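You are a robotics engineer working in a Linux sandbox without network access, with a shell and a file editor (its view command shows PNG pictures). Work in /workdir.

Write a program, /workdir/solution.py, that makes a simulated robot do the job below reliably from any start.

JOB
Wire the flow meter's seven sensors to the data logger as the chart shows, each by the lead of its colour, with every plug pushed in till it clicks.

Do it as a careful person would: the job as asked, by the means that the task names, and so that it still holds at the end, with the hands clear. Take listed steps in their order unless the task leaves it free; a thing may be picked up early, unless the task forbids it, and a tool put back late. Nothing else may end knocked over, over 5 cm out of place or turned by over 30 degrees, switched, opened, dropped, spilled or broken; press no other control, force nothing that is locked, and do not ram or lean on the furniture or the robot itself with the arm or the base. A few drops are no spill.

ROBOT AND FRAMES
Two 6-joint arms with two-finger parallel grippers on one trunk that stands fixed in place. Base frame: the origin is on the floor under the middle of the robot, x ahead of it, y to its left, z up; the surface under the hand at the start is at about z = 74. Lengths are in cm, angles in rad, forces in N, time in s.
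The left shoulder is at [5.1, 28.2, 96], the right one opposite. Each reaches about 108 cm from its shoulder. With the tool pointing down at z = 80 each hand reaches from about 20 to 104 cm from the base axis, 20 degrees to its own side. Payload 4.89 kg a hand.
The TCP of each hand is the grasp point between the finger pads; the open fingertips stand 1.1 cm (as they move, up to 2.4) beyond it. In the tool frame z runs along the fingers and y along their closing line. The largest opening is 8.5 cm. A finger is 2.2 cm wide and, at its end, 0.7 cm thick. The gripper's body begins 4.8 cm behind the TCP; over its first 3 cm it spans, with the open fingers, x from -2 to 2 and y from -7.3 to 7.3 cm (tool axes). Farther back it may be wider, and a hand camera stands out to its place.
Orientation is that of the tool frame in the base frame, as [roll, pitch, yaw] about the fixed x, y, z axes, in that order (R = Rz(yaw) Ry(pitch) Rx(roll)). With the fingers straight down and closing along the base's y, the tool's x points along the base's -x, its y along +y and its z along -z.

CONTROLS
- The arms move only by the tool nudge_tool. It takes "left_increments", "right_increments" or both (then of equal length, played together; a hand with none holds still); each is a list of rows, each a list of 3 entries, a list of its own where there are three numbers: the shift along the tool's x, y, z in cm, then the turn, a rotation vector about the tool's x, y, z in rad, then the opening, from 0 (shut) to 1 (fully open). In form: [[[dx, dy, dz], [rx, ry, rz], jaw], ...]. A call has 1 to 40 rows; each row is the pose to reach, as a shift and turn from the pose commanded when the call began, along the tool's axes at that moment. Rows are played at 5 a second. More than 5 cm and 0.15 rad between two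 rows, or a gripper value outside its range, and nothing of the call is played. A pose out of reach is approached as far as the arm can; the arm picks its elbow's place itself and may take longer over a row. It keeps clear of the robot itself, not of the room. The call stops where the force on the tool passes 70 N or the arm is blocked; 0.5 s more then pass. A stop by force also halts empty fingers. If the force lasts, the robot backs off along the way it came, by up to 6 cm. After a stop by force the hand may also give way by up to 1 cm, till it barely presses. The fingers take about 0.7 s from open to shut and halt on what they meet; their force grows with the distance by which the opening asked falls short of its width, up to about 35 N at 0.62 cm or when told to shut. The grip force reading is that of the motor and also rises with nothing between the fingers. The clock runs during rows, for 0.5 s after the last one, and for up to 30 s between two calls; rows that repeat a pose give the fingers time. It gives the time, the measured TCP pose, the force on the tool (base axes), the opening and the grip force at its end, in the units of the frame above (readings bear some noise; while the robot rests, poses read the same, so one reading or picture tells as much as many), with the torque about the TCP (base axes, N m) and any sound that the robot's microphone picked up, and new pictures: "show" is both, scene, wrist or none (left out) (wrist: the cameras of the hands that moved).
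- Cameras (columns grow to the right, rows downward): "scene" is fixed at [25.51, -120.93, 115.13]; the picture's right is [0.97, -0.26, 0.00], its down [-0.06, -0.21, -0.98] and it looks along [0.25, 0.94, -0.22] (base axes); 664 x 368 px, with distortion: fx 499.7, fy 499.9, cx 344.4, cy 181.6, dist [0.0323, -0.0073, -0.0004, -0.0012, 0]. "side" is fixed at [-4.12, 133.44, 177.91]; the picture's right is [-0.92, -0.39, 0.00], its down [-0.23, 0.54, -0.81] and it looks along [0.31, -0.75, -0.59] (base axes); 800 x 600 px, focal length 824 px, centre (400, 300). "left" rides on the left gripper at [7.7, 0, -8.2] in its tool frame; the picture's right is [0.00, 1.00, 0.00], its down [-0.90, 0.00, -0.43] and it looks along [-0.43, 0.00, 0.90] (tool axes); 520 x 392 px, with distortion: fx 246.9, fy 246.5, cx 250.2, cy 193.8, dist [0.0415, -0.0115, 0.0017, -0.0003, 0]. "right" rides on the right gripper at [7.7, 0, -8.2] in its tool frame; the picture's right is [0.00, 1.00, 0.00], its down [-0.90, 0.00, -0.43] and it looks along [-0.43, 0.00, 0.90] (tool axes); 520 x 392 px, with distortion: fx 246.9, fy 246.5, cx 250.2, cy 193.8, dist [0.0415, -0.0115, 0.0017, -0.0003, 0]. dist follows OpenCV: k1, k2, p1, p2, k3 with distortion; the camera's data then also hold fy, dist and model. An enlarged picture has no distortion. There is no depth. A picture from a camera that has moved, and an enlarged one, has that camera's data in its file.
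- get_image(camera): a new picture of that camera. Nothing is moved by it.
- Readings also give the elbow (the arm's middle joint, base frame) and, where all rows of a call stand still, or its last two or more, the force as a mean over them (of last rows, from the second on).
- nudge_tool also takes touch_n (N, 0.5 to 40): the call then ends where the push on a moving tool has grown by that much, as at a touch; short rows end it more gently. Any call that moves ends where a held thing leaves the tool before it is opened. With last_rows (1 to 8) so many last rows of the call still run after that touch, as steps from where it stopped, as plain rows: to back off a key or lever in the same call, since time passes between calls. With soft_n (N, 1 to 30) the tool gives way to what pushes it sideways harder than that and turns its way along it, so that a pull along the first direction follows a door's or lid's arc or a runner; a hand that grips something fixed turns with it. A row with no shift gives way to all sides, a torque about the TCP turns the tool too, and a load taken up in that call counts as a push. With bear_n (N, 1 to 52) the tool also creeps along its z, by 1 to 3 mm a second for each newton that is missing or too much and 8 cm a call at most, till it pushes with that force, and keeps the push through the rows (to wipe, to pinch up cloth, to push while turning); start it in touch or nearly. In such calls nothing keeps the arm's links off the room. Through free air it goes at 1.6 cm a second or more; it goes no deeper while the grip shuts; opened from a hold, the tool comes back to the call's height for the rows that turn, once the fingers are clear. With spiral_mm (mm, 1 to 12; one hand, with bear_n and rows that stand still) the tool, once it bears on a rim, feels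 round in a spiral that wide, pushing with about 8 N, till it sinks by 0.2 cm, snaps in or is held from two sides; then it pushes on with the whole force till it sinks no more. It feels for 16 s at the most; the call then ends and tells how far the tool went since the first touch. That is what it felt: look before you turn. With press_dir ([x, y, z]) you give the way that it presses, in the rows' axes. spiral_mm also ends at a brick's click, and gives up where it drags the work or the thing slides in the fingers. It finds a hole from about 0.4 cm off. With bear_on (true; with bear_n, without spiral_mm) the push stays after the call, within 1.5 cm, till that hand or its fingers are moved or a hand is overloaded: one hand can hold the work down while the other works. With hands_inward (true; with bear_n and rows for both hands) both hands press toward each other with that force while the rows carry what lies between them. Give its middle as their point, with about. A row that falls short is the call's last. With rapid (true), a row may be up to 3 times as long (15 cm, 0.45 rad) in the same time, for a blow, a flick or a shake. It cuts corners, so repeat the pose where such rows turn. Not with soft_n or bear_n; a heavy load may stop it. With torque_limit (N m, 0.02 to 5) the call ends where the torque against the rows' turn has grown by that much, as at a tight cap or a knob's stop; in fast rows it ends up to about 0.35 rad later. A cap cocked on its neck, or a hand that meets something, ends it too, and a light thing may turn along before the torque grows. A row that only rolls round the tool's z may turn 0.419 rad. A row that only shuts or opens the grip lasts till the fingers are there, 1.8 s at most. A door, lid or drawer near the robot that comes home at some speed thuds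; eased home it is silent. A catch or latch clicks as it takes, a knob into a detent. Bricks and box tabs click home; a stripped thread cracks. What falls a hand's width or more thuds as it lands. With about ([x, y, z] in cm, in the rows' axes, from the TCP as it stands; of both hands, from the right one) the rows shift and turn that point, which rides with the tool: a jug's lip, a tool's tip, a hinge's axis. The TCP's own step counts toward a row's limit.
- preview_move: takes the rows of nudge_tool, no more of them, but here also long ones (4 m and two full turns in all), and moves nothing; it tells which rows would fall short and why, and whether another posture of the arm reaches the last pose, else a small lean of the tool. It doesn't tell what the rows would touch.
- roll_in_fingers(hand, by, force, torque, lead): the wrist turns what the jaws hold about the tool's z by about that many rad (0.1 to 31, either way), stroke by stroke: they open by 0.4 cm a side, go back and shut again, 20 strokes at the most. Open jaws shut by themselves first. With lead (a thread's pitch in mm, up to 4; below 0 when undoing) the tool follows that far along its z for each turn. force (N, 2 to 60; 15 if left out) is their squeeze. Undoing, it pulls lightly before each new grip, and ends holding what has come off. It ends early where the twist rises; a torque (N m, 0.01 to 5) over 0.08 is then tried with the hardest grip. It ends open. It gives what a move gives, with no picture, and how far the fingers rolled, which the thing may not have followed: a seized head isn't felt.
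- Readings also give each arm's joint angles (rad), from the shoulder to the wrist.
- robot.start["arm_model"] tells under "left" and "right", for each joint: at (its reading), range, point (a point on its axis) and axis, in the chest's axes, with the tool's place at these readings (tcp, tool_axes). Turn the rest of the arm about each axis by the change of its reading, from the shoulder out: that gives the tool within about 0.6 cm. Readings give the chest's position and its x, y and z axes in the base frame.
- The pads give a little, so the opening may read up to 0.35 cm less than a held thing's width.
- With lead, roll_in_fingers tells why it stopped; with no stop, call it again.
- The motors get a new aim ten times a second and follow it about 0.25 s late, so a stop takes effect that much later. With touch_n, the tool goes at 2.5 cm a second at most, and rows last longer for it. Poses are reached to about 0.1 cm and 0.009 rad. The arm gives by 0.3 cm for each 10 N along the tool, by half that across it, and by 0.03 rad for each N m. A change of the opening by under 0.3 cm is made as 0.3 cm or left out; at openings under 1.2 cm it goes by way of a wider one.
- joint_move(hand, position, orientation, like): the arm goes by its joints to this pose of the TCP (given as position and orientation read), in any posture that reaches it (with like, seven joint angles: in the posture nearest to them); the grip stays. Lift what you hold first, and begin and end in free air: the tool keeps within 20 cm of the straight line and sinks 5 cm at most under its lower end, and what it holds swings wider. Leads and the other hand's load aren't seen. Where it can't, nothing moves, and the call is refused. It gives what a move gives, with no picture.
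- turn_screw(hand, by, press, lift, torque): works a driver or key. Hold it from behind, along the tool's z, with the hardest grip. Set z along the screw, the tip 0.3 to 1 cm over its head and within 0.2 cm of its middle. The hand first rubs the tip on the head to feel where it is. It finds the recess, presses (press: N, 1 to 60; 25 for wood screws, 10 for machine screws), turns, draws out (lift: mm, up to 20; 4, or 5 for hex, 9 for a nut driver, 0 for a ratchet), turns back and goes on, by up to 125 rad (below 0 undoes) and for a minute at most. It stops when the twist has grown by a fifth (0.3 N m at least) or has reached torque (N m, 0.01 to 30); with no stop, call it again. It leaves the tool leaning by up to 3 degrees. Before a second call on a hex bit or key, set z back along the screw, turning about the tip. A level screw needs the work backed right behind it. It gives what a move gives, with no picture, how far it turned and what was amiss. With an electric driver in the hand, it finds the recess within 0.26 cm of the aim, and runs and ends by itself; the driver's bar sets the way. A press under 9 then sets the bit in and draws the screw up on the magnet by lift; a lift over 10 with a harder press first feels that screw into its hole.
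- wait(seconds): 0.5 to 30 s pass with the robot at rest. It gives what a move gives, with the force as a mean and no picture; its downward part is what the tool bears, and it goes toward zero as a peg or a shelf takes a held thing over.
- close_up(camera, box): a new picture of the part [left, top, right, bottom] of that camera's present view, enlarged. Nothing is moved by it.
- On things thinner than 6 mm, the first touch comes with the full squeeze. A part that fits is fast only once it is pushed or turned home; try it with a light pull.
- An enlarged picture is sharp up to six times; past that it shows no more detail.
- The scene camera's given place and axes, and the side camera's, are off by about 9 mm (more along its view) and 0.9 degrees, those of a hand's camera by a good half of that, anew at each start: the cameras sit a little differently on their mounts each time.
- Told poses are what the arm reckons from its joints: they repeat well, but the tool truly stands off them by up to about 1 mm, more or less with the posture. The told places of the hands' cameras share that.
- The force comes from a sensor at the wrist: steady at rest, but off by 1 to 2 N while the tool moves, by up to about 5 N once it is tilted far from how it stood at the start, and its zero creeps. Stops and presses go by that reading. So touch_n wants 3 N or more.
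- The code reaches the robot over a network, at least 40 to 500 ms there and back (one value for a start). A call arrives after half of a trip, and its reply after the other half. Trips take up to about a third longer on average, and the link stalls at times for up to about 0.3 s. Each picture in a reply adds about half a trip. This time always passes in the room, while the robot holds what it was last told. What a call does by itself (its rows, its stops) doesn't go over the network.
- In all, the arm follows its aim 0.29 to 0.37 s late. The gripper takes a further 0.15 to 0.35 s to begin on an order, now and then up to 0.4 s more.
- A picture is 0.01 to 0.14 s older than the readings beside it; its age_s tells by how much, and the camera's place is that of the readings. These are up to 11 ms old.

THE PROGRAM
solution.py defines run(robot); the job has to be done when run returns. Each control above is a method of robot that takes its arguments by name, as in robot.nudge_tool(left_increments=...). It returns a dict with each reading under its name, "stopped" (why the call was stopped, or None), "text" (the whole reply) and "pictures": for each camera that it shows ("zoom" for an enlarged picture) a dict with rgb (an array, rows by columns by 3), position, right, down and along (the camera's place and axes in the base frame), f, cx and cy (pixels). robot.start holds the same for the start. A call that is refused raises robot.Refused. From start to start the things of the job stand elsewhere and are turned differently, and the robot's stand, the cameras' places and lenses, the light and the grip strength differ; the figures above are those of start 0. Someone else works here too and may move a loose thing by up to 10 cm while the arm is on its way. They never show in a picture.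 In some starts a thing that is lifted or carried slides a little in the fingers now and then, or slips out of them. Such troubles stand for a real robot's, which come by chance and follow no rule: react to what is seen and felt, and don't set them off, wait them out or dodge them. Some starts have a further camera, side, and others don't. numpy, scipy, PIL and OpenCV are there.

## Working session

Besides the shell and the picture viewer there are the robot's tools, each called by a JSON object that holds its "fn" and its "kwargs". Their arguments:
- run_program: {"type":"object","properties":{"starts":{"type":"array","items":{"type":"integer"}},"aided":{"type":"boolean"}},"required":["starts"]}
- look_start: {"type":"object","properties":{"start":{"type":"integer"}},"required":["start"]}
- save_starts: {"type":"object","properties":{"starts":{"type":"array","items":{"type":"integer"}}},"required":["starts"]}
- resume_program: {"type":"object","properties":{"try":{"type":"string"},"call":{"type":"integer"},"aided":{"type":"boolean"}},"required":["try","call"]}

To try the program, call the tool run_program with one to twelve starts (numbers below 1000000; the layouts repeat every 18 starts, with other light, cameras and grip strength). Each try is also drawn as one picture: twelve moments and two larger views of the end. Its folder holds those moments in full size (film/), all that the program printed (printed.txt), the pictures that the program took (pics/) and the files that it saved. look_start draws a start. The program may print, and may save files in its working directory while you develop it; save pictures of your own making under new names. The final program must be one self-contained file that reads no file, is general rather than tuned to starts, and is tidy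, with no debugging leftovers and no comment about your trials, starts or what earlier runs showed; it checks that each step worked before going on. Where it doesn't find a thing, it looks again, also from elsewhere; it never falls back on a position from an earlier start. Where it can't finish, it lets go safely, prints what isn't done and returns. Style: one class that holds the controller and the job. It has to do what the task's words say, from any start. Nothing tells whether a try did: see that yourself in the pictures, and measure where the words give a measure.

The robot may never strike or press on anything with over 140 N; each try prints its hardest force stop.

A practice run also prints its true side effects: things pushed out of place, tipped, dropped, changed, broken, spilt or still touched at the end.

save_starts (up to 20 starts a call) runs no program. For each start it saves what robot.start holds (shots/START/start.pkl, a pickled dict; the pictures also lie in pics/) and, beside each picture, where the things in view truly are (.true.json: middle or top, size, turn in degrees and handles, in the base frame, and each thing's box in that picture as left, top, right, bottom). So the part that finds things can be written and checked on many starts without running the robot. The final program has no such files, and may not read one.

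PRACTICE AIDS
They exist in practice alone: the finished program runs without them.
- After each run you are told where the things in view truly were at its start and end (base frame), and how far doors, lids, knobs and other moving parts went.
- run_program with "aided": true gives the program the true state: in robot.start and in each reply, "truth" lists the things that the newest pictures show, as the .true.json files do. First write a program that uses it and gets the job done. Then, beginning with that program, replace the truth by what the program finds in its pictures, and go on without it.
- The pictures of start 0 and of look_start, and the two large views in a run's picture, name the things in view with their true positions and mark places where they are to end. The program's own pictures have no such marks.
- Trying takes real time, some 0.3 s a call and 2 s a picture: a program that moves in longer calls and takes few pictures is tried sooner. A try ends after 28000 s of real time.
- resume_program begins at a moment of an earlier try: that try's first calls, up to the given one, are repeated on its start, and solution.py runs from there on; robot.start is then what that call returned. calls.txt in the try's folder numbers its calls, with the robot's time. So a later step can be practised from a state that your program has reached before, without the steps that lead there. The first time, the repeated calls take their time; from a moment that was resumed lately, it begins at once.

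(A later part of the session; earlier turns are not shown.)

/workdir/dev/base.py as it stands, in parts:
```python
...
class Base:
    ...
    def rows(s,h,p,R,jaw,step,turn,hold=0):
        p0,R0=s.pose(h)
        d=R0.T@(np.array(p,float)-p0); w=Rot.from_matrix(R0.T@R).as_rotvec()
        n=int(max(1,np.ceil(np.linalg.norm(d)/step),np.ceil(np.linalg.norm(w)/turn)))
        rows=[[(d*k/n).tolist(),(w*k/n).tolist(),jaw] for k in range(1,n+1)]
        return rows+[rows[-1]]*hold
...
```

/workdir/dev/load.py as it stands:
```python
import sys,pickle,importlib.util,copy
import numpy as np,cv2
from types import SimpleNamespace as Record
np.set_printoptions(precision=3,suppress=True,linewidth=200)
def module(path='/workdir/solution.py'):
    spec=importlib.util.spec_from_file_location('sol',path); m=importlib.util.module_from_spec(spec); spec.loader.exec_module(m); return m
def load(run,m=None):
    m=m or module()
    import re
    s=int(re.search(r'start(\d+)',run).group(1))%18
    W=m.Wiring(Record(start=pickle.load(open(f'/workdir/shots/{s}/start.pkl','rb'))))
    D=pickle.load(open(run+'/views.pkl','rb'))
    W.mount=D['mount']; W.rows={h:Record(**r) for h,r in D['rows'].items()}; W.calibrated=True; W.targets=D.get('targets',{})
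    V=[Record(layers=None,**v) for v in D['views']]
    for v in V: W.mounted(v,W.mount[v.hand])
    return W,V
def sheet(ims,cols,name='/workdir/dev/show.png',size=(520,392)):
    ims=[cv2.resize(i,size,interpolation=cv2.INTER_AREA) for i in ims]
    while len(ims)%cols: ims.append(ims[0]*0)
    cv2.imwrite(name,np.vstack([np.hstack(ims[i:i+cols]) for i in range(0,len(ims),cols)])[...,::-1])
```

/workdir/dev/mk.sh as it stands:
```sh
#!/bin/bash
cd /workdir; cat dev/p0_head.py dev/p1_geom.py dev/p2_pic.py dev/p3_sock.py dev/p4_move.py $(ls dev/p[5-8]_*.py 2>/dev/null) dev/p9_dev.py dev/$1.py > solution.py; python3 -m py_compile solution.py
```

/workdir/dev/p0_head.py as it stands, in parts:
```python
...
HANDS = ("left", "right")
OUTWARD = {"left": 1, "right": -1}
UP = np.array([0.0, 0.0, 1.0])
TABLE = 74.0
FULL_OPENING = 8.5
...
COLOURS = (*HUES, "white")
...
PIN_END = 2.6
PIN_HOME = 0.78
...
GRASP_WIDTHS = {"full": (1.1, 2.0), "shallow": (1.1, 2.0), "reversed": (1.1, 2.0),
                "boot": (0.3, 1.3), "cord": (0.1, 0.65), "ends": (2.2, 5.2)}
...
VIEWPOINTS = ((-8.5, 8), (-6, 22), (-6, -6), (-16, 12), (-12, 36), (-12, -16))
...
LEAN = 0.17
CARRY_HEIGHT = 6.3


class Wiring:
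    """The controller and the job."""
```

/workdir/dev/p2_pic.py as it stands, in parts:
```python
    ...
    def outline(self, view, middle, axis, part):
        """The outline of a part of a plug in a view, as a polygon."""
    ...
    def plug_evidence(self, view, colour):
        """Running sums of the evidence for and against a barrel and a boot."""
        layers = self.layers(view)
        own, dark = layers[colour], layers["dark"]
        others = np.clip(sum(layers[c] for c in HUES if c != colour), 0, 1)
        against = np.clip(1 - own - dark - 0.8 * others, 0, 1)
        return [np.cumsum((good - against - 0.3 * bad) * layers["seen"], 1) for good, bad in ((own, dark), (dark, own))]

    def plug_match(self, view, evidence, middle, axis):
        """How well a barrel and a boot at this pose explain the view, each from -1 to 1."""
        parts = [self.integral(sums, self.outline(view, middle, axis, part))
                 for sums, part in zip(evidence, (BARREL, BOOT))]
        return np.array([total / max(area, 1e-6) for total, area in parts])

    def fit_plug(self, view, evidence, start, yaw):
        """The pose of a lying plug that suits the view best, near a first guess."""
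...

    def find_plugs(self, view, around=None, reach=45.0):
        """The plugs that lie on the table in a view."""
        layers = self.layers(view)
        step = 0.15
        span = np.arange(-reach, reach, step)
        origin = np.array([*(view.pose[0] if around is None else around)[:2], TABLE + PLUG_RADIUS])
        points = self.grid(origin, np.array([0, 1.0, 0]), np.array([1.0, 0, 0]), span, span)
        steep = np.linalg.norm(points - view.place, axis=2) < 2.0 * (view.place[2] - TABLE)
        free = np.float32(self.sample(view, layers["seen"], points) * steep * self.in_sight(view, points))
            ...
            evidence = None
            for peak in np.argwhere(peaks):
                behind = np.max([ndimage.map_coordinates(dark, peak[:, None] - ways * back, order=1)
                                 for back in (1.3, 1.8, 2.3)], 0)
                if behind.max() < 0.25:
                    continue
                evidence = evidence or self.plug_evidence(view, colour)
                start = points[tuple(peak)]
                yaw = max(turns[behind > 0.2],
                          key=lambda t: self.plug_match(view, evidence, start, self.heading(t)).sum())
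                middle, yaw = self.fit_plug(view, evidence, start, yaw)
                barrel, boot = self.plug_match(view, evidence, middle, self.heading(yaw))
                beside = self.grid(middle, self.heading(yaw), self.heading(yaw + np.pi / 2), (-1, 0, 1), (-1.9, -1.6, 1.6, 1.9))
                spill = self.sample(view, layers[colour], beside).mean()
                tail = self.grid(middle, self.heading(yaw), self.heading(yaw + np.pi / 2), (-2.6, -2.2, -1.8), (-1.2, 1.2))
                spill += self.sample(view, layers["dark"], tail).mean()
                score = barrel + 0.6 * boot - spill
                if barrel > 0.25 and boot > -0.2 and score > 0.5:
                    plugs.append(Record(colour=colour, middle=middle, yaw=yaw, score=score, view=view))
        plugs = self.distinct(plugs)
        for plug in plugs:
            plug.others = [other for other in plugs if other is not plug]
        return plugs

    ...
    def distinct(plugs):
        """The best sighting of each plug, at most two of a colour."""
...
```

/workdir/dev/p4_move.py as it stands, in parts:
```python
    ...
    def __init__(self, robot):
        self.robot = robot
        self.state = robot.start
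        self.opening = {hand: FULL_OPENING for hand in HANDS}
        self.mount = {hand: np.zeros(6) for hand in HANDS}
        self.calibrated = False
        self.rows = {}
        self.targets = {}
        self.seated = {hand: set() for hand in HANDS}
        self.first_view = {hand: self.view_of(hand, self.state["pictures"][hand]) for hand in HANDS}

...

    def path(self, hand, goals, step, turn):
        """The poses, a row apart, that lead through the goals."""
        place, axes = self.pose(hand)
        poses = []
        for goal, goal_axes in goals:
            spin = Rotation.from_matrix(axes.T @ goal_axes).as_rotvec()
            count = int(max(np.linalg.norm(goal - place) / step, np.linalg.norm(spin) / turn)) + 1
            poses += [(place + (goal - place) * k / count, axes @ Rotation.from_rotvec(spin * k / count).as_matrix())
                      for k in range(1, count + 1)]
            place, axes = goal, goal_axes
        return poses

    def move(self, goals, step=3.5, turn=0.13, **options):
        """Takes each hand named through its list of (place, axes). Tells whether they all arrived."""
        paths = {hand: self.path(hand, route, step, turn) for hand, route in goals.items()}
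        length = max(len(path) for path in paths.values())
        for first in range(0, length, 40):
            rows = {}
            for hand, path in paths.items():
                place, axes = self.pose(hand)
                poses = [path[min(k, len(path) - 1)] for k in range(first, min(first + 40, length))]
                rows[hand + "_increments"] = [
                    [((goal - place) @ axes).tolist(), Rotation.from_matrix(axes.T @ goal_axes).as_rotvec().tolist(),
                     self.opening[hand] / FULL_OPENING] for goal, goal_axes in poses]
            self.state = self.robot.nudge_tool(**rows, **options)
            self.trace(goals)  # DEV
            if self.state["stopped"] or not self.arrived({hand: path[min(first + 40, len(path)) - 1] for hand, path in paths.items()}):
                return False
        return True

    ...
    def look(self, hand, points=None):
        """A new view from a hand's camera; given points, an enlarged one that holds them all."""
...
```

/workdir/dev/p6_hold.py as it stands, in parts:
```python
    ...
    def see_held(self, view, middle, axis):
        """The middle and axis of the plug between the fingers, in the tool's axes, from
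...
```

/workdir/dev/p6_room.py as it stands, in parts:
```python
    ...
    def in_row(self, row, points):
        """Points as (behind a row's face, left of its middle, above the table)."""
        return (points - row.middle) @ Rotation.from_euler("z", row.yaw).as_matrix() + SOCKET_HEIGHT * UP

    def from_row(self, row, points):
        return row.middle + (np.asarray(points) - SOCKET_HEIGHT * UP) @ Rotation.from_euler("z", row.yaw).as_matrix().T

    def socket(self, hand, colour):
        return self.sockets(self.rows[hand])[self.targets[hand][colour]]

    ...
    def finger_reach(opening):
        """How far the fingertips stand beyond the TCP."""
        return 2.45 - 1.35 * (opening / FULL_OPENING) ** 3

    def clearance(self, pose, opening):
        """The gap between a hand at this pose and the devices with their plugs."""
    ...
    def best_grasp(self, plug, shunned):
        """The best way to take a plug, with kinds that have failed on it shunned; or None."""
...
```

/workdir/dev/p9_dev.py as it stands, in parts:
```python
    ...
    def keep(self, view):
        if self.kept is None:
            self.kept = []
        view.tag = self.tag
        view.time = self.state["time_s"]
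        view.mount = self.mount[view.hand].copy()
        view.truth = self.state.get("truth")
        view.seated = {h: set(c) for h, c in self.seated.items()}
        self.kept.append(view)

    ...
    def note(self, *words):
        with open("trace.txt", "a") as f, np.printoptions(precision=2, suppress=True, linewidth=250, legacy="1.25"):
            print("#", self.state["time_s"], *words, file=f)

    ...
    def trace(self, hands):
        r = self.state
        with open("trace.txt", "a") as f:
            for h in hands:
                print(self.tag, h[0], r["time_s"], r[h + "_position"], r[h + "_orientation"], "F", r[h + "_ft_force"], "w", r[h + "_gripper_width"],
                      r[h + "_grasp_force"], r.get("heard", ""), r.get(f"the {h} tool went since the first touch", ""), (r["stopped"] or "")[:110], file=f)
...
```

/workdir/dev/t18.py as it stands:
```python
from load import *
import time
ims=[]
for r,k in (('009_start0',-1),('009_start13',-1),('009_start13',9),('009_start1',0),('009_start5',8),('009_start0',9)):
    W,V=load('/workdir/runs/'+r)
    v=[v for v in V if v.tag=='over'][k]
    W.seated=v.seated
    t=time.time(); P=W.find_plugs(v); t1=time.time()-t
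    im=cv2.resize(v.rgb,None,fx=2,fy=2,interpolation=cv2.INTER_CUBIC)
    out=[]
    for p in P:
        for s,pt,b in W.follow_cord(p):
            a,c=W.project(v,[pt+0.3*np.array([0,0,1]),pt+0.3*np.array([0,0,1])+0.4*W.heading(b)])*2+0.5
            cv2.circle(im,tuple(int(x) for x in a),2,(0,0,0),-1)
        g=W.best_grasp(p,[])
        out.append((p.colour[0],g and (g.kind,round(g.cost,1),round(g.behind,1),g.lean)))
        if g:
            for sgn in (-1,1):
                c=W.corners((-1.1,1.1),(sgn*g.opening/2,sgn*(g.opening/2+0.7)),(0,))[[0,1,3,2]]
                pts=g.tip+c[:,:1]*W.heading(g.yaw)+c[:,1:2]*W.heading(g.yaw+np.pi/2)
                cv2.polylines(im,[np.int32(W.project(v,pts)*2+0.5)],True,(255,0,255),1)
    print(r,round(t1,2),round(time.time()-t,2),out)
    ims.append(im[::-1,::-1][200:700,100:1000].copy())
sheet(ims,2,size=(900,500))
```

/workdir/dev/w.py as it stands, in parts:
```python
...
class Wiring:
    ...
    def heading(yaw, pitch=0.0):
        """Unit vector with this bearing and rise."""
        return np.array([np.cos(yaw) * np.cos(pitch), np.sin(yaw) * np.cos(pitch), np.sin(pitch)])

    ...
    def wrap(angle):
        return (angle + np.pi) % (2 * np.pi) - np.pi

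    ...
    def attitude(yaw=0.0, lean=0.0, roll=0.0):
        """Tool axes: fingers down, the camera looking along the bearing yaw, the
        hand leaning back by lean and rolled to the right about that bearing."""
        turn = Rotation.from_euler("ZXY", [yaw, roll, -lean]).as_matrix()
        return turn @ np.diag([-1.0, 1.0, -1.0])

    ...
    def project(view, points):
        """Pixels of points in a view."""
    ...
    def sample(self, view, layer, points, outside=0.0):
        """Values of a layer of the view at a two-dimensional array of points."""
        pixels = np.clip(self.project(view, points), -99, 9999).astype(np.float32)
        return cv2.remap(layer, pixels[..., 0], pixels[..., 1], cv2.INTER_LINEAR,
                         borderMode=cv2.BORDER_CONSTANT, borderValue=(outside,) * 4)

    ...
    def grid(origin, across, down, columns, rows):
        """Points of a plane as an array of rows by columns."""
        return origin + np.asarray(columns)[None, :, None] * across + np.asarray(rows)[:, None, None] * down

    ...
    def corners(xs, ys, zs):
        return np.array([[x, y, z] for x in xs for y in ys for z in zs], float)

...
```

View /workdir/dev/show.png

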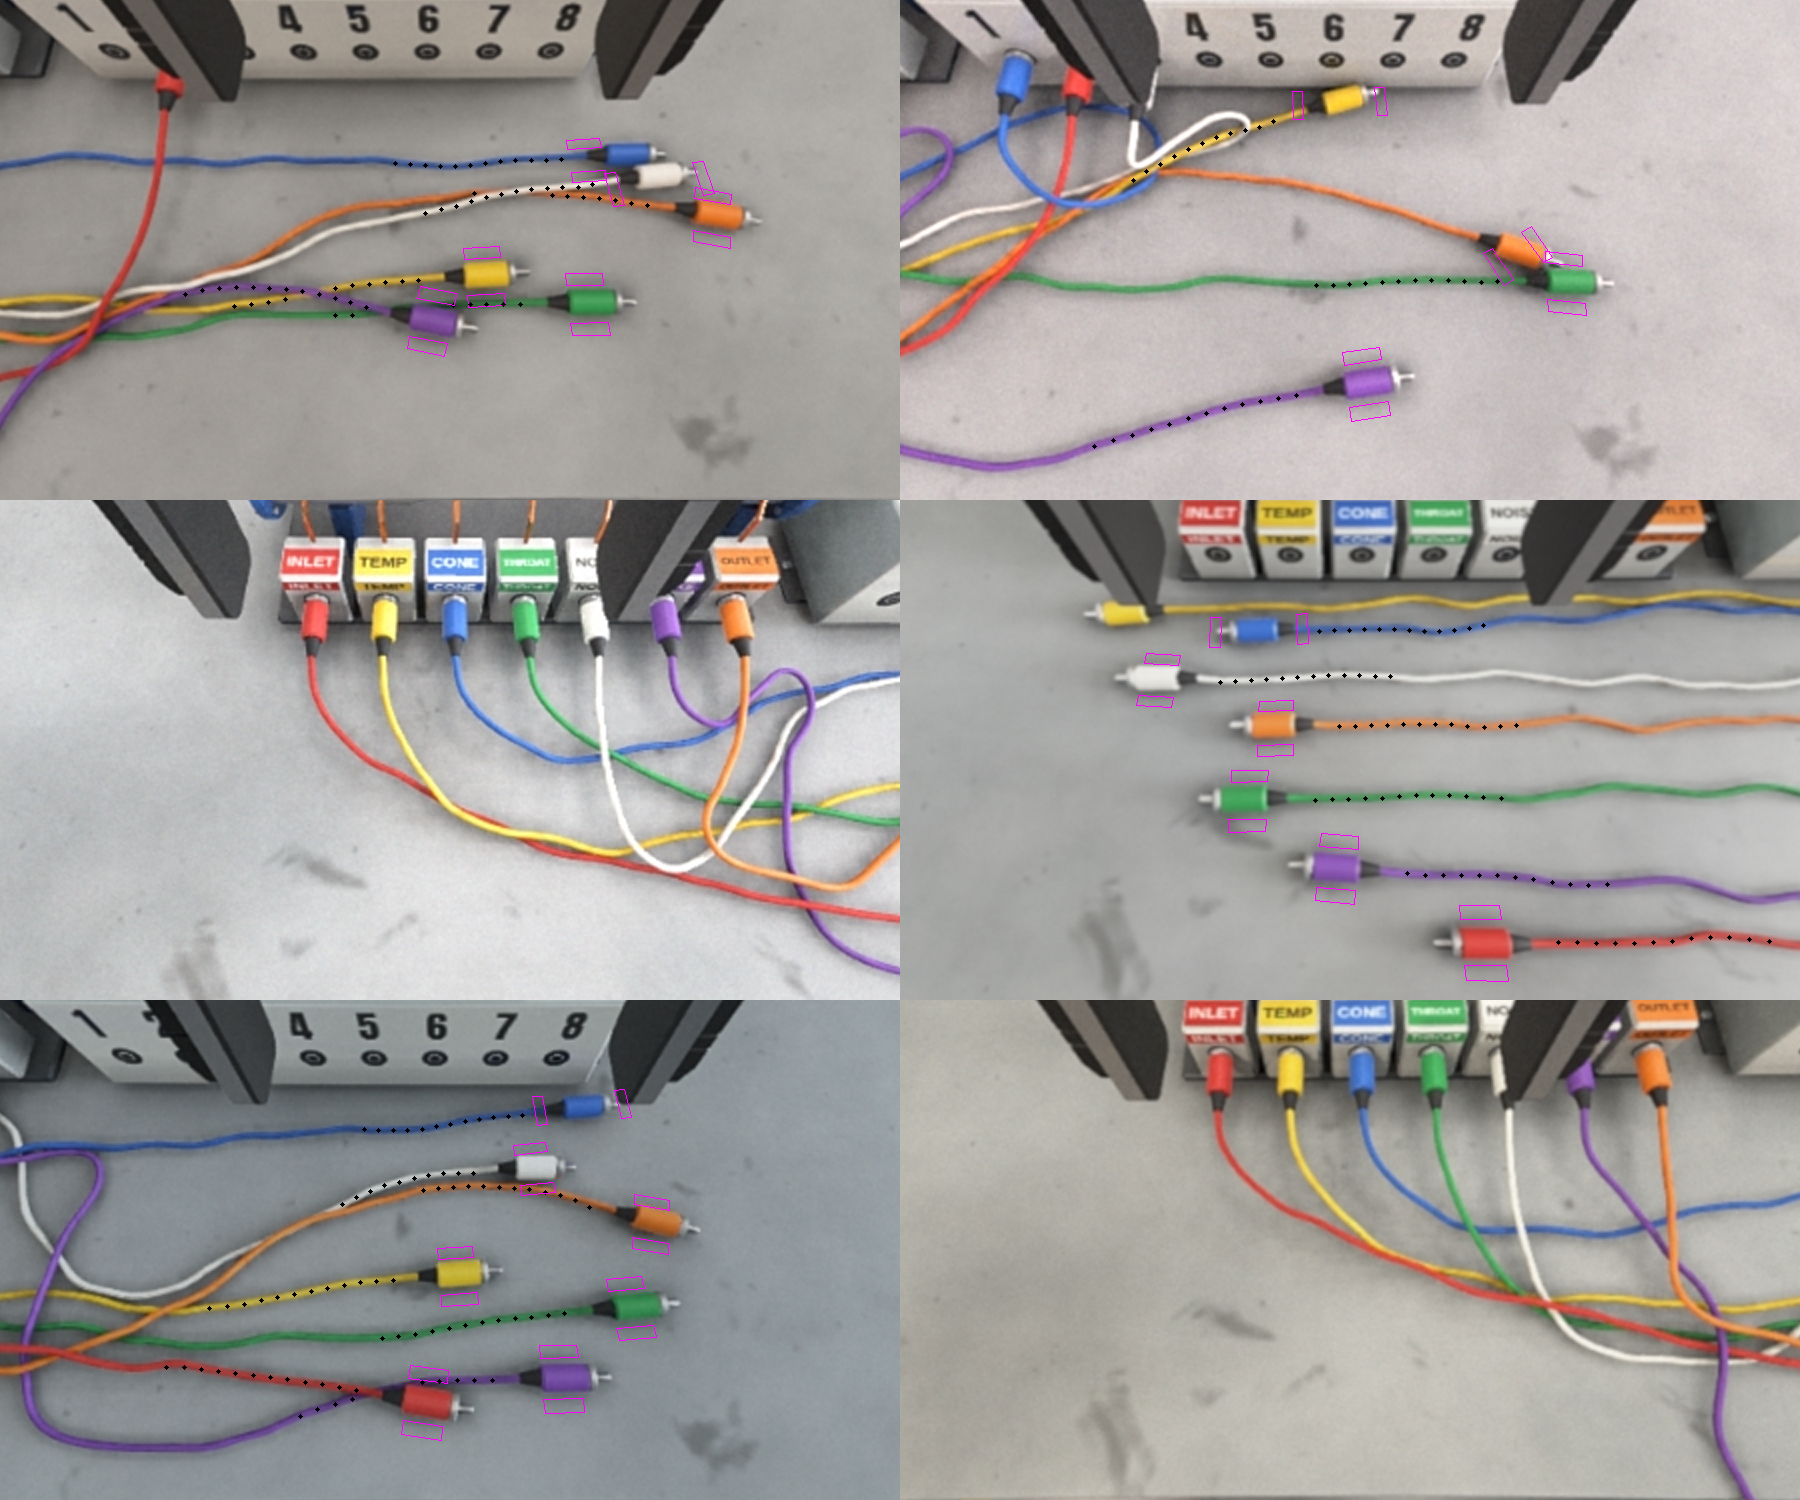

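```bash
cd /workdir/dev; python3 - <<'EOF'
s=open('p2_pic.py').read()
a=s.index('                yaw = max(turns[behind > 0.2],')
b=s.index('        plugs = self.distinct(plugs)')
s=s[:a]+'''                match = np.array([self.plug_match(view, evidence, start, self.heading(turn)).sum() if shade > 0.2 else -9
                                  for turn, shade in zip(turns, behind)])
                likely = (match == ndimage.maximum_filter1d(match, 7, mode="wrap")) & (match > match.max() - 0.8)
                fits = [self.fit_plug(view, evidence, start, turn) for turn in turns[likely][:3]]
                plugs += filter(None, [self.sighting(view, evidence, colour, *fit) for fit in fits])
'''+s[b:]
a=s.index('    def find_plugs(')
s=s[:a]+'''    def sighting(self, view, evidence, colour, middle, yaw):
        """The plug at this pose with a score for how plainly it shows, or None."""
        layers = self.layers(view)

        def around(layer, along, aside):
            return self.sample(view, layers[layer], self.grid(middle, self.heading(yaw), self.heading(yaw + np.pi / 2), along, aside))

        barrel, boot = self.plug_match(view, evidence, middle, self.heading(yaw))
        spill = around(colour, (-1, 0, 1), (-1.9, -1.6, 1.6, 1.9)).mean() + around("dark", (-2.6, -2.2, -1.8), (-1.2, 1.2)).mean()
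        cord = around(colour, (-2.9, -3.3, -3.7), np.linspace(-0.4, 0.4, 5)).max(0).mean()
        score = barrel + 0.6 * boot + 0.4 * cord - spill
        if barrel > 0.25 and boot > -0.2 and score > 0.7:
            return Record(colour=colour, middle=middle, yaw=yaw, score=score, view=view)
        return None

'''+s[a:]
open('p2_pic.py','w').write(s)
EOF
cat > p7_work.py <<'EOF'

    # ------------------------------------------------------- finding plugs

    def raised(self, pose, height):
        """A pose moved up or down till the closed fingertips are this high above the table."""
        place, axes = pose
        return place + (TABLE + height - (place + self.finger_reach(0) * axes[:, 2])[2]) * UP, axes

    def travel(self, hand, pose, opening):
        """Takes an empty hand to a pose by a way that clears the devices."""
        start = self.pose(hand)
        self.opening[hand] = opening
        for height in (0, 9, 15):
            ends = [max(end, self.raised(end, height), key=lambda p: p[0][2]) for end in (start, pose)]
            route = [*ends, pose] if height else [pose]
            if min(self.clearance(step, opening) for step in self.path(hand, route, 2.0, 0.2)[:-1] or [pose]) > 1.0:
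                break
        return self.move({hand: route})

    def overview(self, hand, viewpoint):
        """A view of the table before a hand's device."""
        row = self.rows[hand]
        self.tag = "over"  # DEV
        place = self.from_row(row, (viewpoint[0], OUTWARD[hand] * viewpoint[1], 21))
        self.travel(hand, (place, self.attitude(row.yaw, -0.1)), FULL_OPENING)
        return self.look(hand)

    def loose_plugs(self, hand, colours):
        """Of each of these colours, the loose plug that belongs to a hand's side."""
        plugs = {}
        middle = np.mean([row.middle for row in self.rows.values()], 0)
        for count, viewpoint in enumerate(VIEWPOINTS):
            if len(plugs) == len(colours) or (plugs and count >= 3):
                break
            for plug in sorted(self.find_plugs(self.overview(hand, viewpoint)), key=lambda p: -OUTWARD[hand] * p.middle[1]):
                own_end = OUTWARD[hand] * (plug.middle[1] - middle[1] + 10 * np.sin(plug.yaw)) > 0
                if plug.colour in colours and (own_end or any(plug.colour in seated for seated in self.seated.values())):
                    plugs.setdefault(plug.colour, plug)
        return plugs

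    def hover(self, hand, plug, shunned):
        """Brings the hand over a plug and sees it afresh. Gives the plug and the grasp, or None."""
        self.tag = "hover"  # DEV
        grasp = self.best_grasp(plug, shunned)
        for _ in range(3):
            if grasp is None or not self.travel(hand, self.raised(grasp.pose, 6.0 + 1.4 * max(0, grasp.behind - 1)), grasp.opening):
                return None
            seen = self.find_plugs(self.look(hand), plug.middle, 14.0)
            fresh = min((p for p in seen if p.colour == plug.colour), key=lambda p: np.linalg.norm(p.middle - plug.middle), default=None)
            if fresh is None:
                return (plug, grasp) if "unseen" in shunned else None
            fresh.others += [other for other in plug.others if all(other.colour != p.colour for p in seen)]
            plug, planned, grasp = fresh, grasp, self.best_grasp(fresh, shunned)
            if grasp and np.linalg.norm(grasp.pose[0] - planned.pose[0]) < 1.5 and abs(self.wrap(grasp.yaw - planned.yaw)) < 0.4:
                return plug, grasp
        return (plug, grasp) if grasp and self.travel(hand, self.raised(grasp.pose, 6.0), grasp.opening) else None

    # ------------------------------------------------------- handling plugs

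    def set_jaws(self, hand, opening):
        self.opening[hand] = opening
        self.move({hand: [self.pose(hand)]})

    def width(self, hand):
        return self.state[hand + "_gripper_width"]

    def pick(self, hand, colour, grasp):
        """Grasps a lead from above it. Gives how its plug lies in the hand, or None."""
        self.tag = "pick"  # DEV
        self.opening[hand] = grasp.opening
        self.move({hand: [self.raised(grasp.pose, 3.0)]}, step=1.2)
        self.move({hand: [grasp.pose]}, step=0.3, touch_n=4)
        if self.pose(hand)[0][2] - grasp.pose[0][2] < 0.7:
            self.set_jaws(hand, 0.0)
            place, axes = self.pose(hand)
            narrowest, widest = GRASP_WIDTHS[grasp.kind]
            if narrowest < self.width(hand) < widest:
                middle, axis = (grasp.middle - place) @ axes, grasp.axis @ axes
                if grasp.kind != "ends":
                    middle[1] = axis[1] = 0.0
                return Record(colour=colour, middle=middle, axis=axis / np.linalg.norm(axis), grasp=grasp, width=self.width(hand))
        self.let_go(hand, grasp.opening)
        return None

    def let_go(self, hand, opening):
        """Opens the fingers and draws them up."""
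        self.set_jaws(hand, max(opening, self.width(hand) + 0.7) if self.opening[hand] == 0 else opening)
        place, axes = self.pose(hand)
        self.move({hand: [self.raised((place - 1.5 * axes[:, 2], axes), 7.0)]}, step=1.2)

    def holds(self, hand, held):
        return self.width(hand) > 0.55 * held.width

    def check_hold(self, hand, held):
        """Measures anew how the plug lies in the fingers. Tells whether it is fit to be pushed."""
        place, axes = self.pose(hand)
        view = self.look(hand, place + (held.middle + self.corners((-3, 3), (-2, 2), (-1, 1))) @ axes.T)
        middle, axis, clarity = self.see_held(view, held.middle, held.axis)
        self.note("held", held.colour, held.middle, held.axis, "->", middle, axis, round(clarity, 2))  # DEV
        if clarity < 0.6:
            return False
        held.middle, held.axis = middle, axis
        return abs(middle[0]) < 0.9 and middle[2] < 2.45 and -0.05 < axis[2] < 0.5

    def carry(self, hand, held, route):
        """Takes a held plug along a route, stopping at any tug. Tells whether it got there."""
        return self.move({hand: route}, step=0.5, touch_n=12) and self.holds(hand, held)

    def lifting(self, hand, height):
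        """A route that lifts a plug and draws it clear of the device."""
        row = self.rows[hand]
        place, axes = self.pose(hand)
        away = self.heading(row.yaw) * min(0.0, -5.5 - self.in_row(row, place)[0])
        return [(place + 0.1 * away + UP, axes), self.raised((place + 0.5 * away, axes), height), self.raised((place + away, axes), height)]

    def shift(self, hand, held, spot, yaw):
        """Lays the held plug down at a spot with this bearing, or else where the hand is stopped."""
        self.tag = "shift"  # DEV
        axes = self.attitude(yaw + held.grasp.turn, held.grasp.lean)
        goal = spot - axes @ held.middle, axes
        for height in (min(2.5 + 0.7 * held.grasp.behind, CARRY_HEIGHT), CARRY_HEIGHT):
            route = [*self.lifting(hand, height), self.raised(goal, height)]
            if min(self.clearance(step, held.width) for step in self.path(hand, route, 1.0, 0.2)[3:]) > 0.3:
                break
        self.carry(hand, held, route)
        self.set_down(hand, held.grasp.opening)

    def set_down(self, hand, opening):
        self.move({hand: [self.raised(self.pose(hand), 0.7)]}, step=0.4, touch_n=4)
        self.let_go(hand, opening)

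    # ------------------------------------------------------- seating plugs

    def facing_socket(self, hand, held, gap):
        """The pose that has the held plug in line with its socket, the pin a gap before it."""
        row = self.rows[hand]
        axes = self.attitude(row.yaw, np.arcsin(held.axis[2]))
        mouth = self.socket(hand, held.colour) + PIN_SAG * UP
        return mouth - gap * self.heading(row.yaw) - axes @ (held.middle + PIN_END * held.axis), axes

    def bring(self, hand, held):
        """Carries a plug to its socket. It goes by the device's face, so that the slack of
        its lead does not push other leads toward the table's edge."""
        self.tag = "carry"  # DEV
        row = self.rows[hand]
        route = self.lifting(hand, CARRY_HEIGHT)
        place, axes = route[-1]
        behind, left, _ = self.in_row(row, place)
        aside = np.clip(left - self.in_row(row, self.socket(hand, held.colour))[1], -3, 3)
        if behind < -7:
            route.append(self.raised((self.from_row(row, (-6, left - aside, 0)), axes), CARRY_HEIGHT + 3))
        route += [self.raised(self.facing_socket(hand, held, 2.5), CARRY_HEIGHT), self.facing_socket(hand, held, 1.5)]
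        return self.carry(hand, held, route)

    def push(self, hand, force, **options):
        """Bears on the socket with the held plug."""
        self.send({hand: [[[0, 0, 0], [0, 0, 0], 0.0]] * 7}, bear_n=force,
                  press_dir=(self.heading(self.rows[hand].yaw) @ self.pose(hand)[1]).tolist(), **options)

    def depth(self, hand, held):
        """How far the held plug's pin is in behind the device's face."""
        place, axes = self.pose(hand)
        return self.in_row(self.rows[hand], place + axes @ (held.middle + PIN_END * held.axis))[0]

    def press_home(self, hand, held, clicks):
        """Pushes the plug harder and harder, feeling for the hole where its pin does not
        go in, till there are more clicks than so many. Tells whether there were."""
        mouth = min(self.depth(hand, held), 0.1)
        for force in PUSHES:
            if self.clicks > clicks:
                break
            self.push(hand, force)
            self.note("pushed", held.colour, force, round(mouth, 2), round(self.depth(hand, held), 2), self.clicks > clicks)  # DEV
            if self.clicks == clicks and self.depth(hand, held) < mouth + 0.15:
                if force > PUSHES[0]:
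                    break
                self.push(hand, 10, spiral_mm=6)
        self.push(hand, 1)
        return self.clicks > clicks

    def seat(self, hand, held):
        """Pushes the plug, held before its socket, home and lets go. Tells whether it stays in the socket."""
        for _ in range(2):
            self.tag = "held"  # DEV
            if not (self.holds(hand, held) and self.check_hold(hand, held)):
                return False
            if self.clearance(self.facing_socket(hand, held, -PIN_HOME), held.width) < 0.0:
                self.note("no room")  # DEV
                return False
            self.tag = "push"  # DEV
            clicks = self.clicks
            self.move({hand: [self.facing_socket(hand, held, 0.7)]}, step=0.4, touch_n=8)
            self.move({hand: [self.facing_socket(hand, held, -0.9)]}, step=0.15, touch_n=4)
            clicked = self.press_home(hand, held, clicks)
            if not clicked:
                self.tag = "miss"; self.look(hand, self.pose(hand)[0] + (held.middle + self.corners((-3, 3), (-2, 2), (-1, 1))) @ self.pose(hand)[1].T)  # DEV
                self.move({hand: [self.facing_socket(hand, held, 1.5)]}, step=0.3, touch_n=8)
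            if clicked or self.depth(hand, held) > -0.5:
                self.seated[hand][held.colour] = clicked
                self.let_go(hand, 2.3)
                return True
        return False

    def push_again(self, hand, colour, out):
        """Grips a plug that stands so far out of its socket and pushes it home."""
        self.tag = "again"  # DEV
        held = Record(colour=colour, middle=np.array([-0.3, 0.0, 1.8]), axis=np.array([-np.cos(LEAN), 0.0, np.sin(LEAN)]), width=1.4)
        pose = self.facing_socket(hand, held, out - PIN_HOME)
        del self.seated[hand][colour]
        clicked = False
        if self.travel(hand, self.raised((pose[0] - self.heading(self.rows[hand].yaw), pose[1]), CARRY_HEIGHT), 2.6):
            if self.move({hand: [pose]}, step=0.3, touch_n=4):
                self.set_jaws(hand, 0.0)
                clicked = self.holds(hand, held) and self.press_home(hand, held, self.clicks)
            self.let_go(hand, 2.6)
        self.seated[hand][colour] = clicked

    def standing_out(self, hand, view, colour):
        """How far the plug of a colour stands out of its socket in a view, or None if it does not show there."""
        row = self.rows[hand]
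        home = self.socket(hand, colour) - (PIN_END - PIN_HOME) * self.heading(row.yaw)
        evidence = self.plug_evidence(view, colour)
        middle, yaw = self.fit_plug(view, evidence, home, row.yaw)
        barrel, boot = self.plug_match(view, evidence, middle, self.heading(yaw))
        out, aside, _ = self.in_row(row, home) - self.in_row(row, middle)
        self.note("stands", colour, round(out, 2), round(aside, 2), round(yaw - row.yaw, 2), round(barrel, 2), round(boot, 2))  # DEV
        return out if barrel > 0.2 and barrel + boot > 0.4 and abs(aside) < 0.7 and abs(out) < 1.2 else None
EOF
python3 - <<'EOF'
s=open('/workdir/dev/p0_head.py').read()
s=s.replace('''CARRY_HEIGHT = 6.3
''','''CARRY_HEIGHT = 6.3

# The pin is aimed this high, since it dips as it is pushed; and the pushes to try, in N.
PIN_SAG = 0.1
PUSHES = (20, 32, 45)
''')
open('/workdir/dev/p0_head.py','w').write(s)
s=open('/workdir/dev/p4_move.py').read()
s=s.replace('''        self.seated = {hand: set() for hand in HANDS}
''','''        self.seated = {hand: {} for hand in HANDS}  # colour: whether its plug has clicked
        self.tried = {hand: {colour: [] for colour in COLOURS} for hand in HANDS}
        self.clicks = 0
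''')
s=s.replace('''rows[hand + "_increments"] = [''','''rows[hand] = [''')
s=s.replace('''            self.state = self.robot.nudge_tool(**rows, **options)
            self.trace(goals)  # DEV
''','''            self.send(rows, **options)
''')
s=s.replace('''    def path(self''','''    def send(self, rows, **options):
        """Plays rows for each hand named, and listens for a plug's click."""
        self.state = self.robot.nudge_tool(**{hand + "_increments": own for hand, own in rows.items()}, **options)
        self.clicks += "snap" in str(self.state.get("heard"))
        self.trace(rows)  # DEV

    def path(self''')
open('/workdir/dev/p4_move.py','w').write(s)
s=open('/workdir/dev/p9_dev.py').read()
s=s.replace("view.seated = {h: set(c)","view.seated = {h: dict(c)")
open('/workdir/dev/p9_dev.py','w').write(s)
EOF
./mk.sh x3; cat > t19.py <<'EOF'
from load import *
for r,k in (('009_start1',-1),('009_start13',-1),('009_start13',9),('009_start5',7),('009_start5',-1),('009_start0',9),('009_start1',7)):
    W,V=load('/workdir/runs/'+r)
    W.note=lambda *a: print('   ',*a)
    v=[v for v in V if v.tag=='over'][k]
    W.seated=v.seated
    print(r,v.hand,v.seated[v.hand])
    [W.standing_out(v.hand,v,c) for c in ("red","orange","yellow","green","blue","purple","white")]
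EOF
python3 t19.py; python3 t18.py
```

```text
009_start1 right {'yellow', 'blue', 'green', 'white', 'red', 'purple'}
    stands red -0.33 -0.34 -0.11 0.04 -0.02
    stands orange -0.13 -0.1 -0.01 0.86 -0.14
    stands yellow -0.45 -0.11 -0.02 0.85 -0.22
    stands green -0.26 -0.01 -0.07 0.6 0.34
    stands blue -0.58 0.1 -0.25 0.41 -0.29
    stands purple -0.34 0.04 -0.01 0.43 0.42
    stands white -0.3 0.01 0.01 0.07 -0.0
009_start13 right {'blue', 'red'}
    stands red -0.34 0.16 -0.11 0.06 0.13
    stands orange 0.88 1.09 1.25 -0.49 0.75
    stands yellow -1.02 0.23 -0.03 -0.71 -0.16
    stands green -0.73 -0.4 -0.5 -0.65 0.93
    stands blue -0.24 0.0 -0.05 0.72 0.21
    stands purple -0.66 -0.92 -0.93 -0.83 -0.15
    stands white -0.32 0.01 0.09 0.05 -0.0
009_start13 left {'orange', 'yellow', 'blue', 'green', 'white', 'red', 'purple'}
    stands red -0.27 0.04 -0.03 0.9 0.32
    stands orange -0.16 -0.09 -0.01 0.78 0.28
    stands yellow -0.17 -0.15 0.01 0.77 0.13
    stands green -0.14 0.07 -0.06 0.7 0.31
    stands blue -0.23 0.0 -0.09 0.78 0.09
    stands purple -0.34 -0.15 0.0 0.11 0.18
    stands white -0.38 0.04 -0.07 0.3 0.33
009_start5 left {'orange', 'yellow', 'blue', 'green', 'white', 'red', 'purple'}
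    stands red -0.27 0.02 -0.03 0.86 0.01
    stands orange -0.18 -0.07 -0.02 0.87 0.1
    stands yellow -0.33 -0.15 0.01 0.87 -0.08
    stands green -0.24 -0.0 -0.09 0.66 0.04
    stands blue -0.34 0.02 -0.11 0.77 -0.0
    stands purple -0.4 0.0 -0.07 0.56 0.07
    stands white -0.33 0.03 -0.09 0.8 0.17
009_start5 right {'orange', 'yellow', 'blue', 'green', 'white', 'red', 'purple'}
    stands red -0.32 0.01 -0.03 0.66 -0.32
    stands orange -0.32 0.02 -0.05 0.92 -0.05
    stands yellow -0.25 0.02 -0.07 0.93 -0.1
    stands green -0.13 0.04 -0.08 0.67 0.39
    stands blue -0.2 0.09 -0.01 0.86 -0.14
    stands purple -0.13 -0.09 -0.03 0.48 0.35
    stands white -0.47 -0.01 0.0 0.25 -0.09
009_start0 left {'orange', 'yellow', 'blue', 'green', 'white', 'red', 'purple'}
    stands red -0.29 0.01 0.01 0.9 0.4
    stands orange -0.34 0.03 -0.02 0.76 0.35
    stands yellow -0.3 -0.08 0.02 0.93 0.24
    stands green -0.27 0.01 -0.01 0.72 0.41
    stands blue -0.34 0.01 -0.06 0.84 0.2
    stands purple -0.44 0.08 -0.03 0.02 0.09
    stands white -0.02 0.25 0.12 0.03 -0.0
009_start1 left {'orange', 'blue', 'green', 'white', 'red', 'purple'}
    stands red -0.24 -0.13 -0.06 0.85 -0.13
    stands orange -0.19 -0.4 0.0 0.42 0.19
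    stands yellow -1.3 -0.37 -0.14 -0.6 0.53
    stands green -0.24 -0.1 -0.12 0.61 0.17
    stands blue -0.32 -0.11 -0.1 0.74 0.09
    stands purple -0.37 -0.12 -0.16 0.02 0.01
    stands white -0.12 0.08 -0.13 0.03 0.3
009_start0 0.8 1.02 [('y', ('shallow', 2.0, 0.0, 0.08)), ('g', ('full', 0.0, 0.0, 0.17)), ('p', ('shallow', 2.0, 0.0, 0.08)), ('b', ('boot', 3.6, 2.4, 0.0)), ('o', ('full', 0.1, 0.0, 0.17)), ('w', ('ends', 5.6, 0.0, 0.1))]
009_start13 0.72 0.88 [('o', ('boot', 3.6, 2.4, 0.0)), ('p', ('full', 0.0, 0.0, 0.17)), ('g', ('cord', 4.2, 6.0, 0.0)), ('y', ('ends', 4.7, 0.0, 0.17))]
009_start13 0.35 0.35 []
009_start1 0.76 0.99 [('o', ('full', 0.0, 0.0, 0.17)), ('w', ('full', 0.0, 0.0, 0.17)), ('g', ('full', 0.0, 0.0, 0.17)), ('b', ('ends', 4.3, 0.0, 0.1)), ('p', ('full', 0.2, 0.0, 0.17)), ('r', ('full', 0.1, 0.0, 0.17))]
009_start5 0.75 1.03 [('y', ('full', 0.0, 0.0, 0.17)), ('r', ('shallow', 2.0, 0.0, 0.08)), ('o', ('full', 0.0, 0.0, 0.17)), ('g', ('full', 0.0, 0.0, 0.17)), ('p', ('full', 0.2, 0.0, 0.17)), ('b', ('ends', 4.1, 0.0, 0.1)), ('w', ('shallow', 2.0, 0.0, 0.08))]
009_start0 0.39 0.39 []
```

```bash
cd /workdir/dev; cat > t20.py <<'EOF'
from load import *
m=module()
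ims=[]
for r,k in (('009_start1',-1),('009_start5',7),('009_start5',-1)):
    W,V=load('/workdir/runs/'+r,m)
    v=[v for v in V if v.tag=='over'][k]
    row=W.rows[v.hand]
    L=W.layers(v)
    for src in (v.rgb,np.uint8(255*np.dstack([L['dark'],sum(L[c] for c in m.COLOURS).clip(0,1),L['seen']*0.3]))):
        im=cv2.resize(src,None,fx=6,fy=6,interpolation=cv2.INTER_CUBIC)
        for c in m.COLOURS:
            home=W.socket(v.hand,c)-1.82*W.heading(row.yaw)
            for part in (m.BARREL,m.BOOT):
                cv2.polylines(im,[np.int32((W.outline(v,home,W.heading(row.yaw),part)+0.5)*6)],True,(255,0,255),1)
        cx,cy=np.int32(W.project(v,row.middle)*6)
        ims.append(im[cy-220:cy+60,max(0,cx-880):max(0,cx-880)+1760][::-1,::-1].copy())
sheet(ims,1,size=(1760,280))
EOF
python3 t20.py
```

```text
(no output)
```

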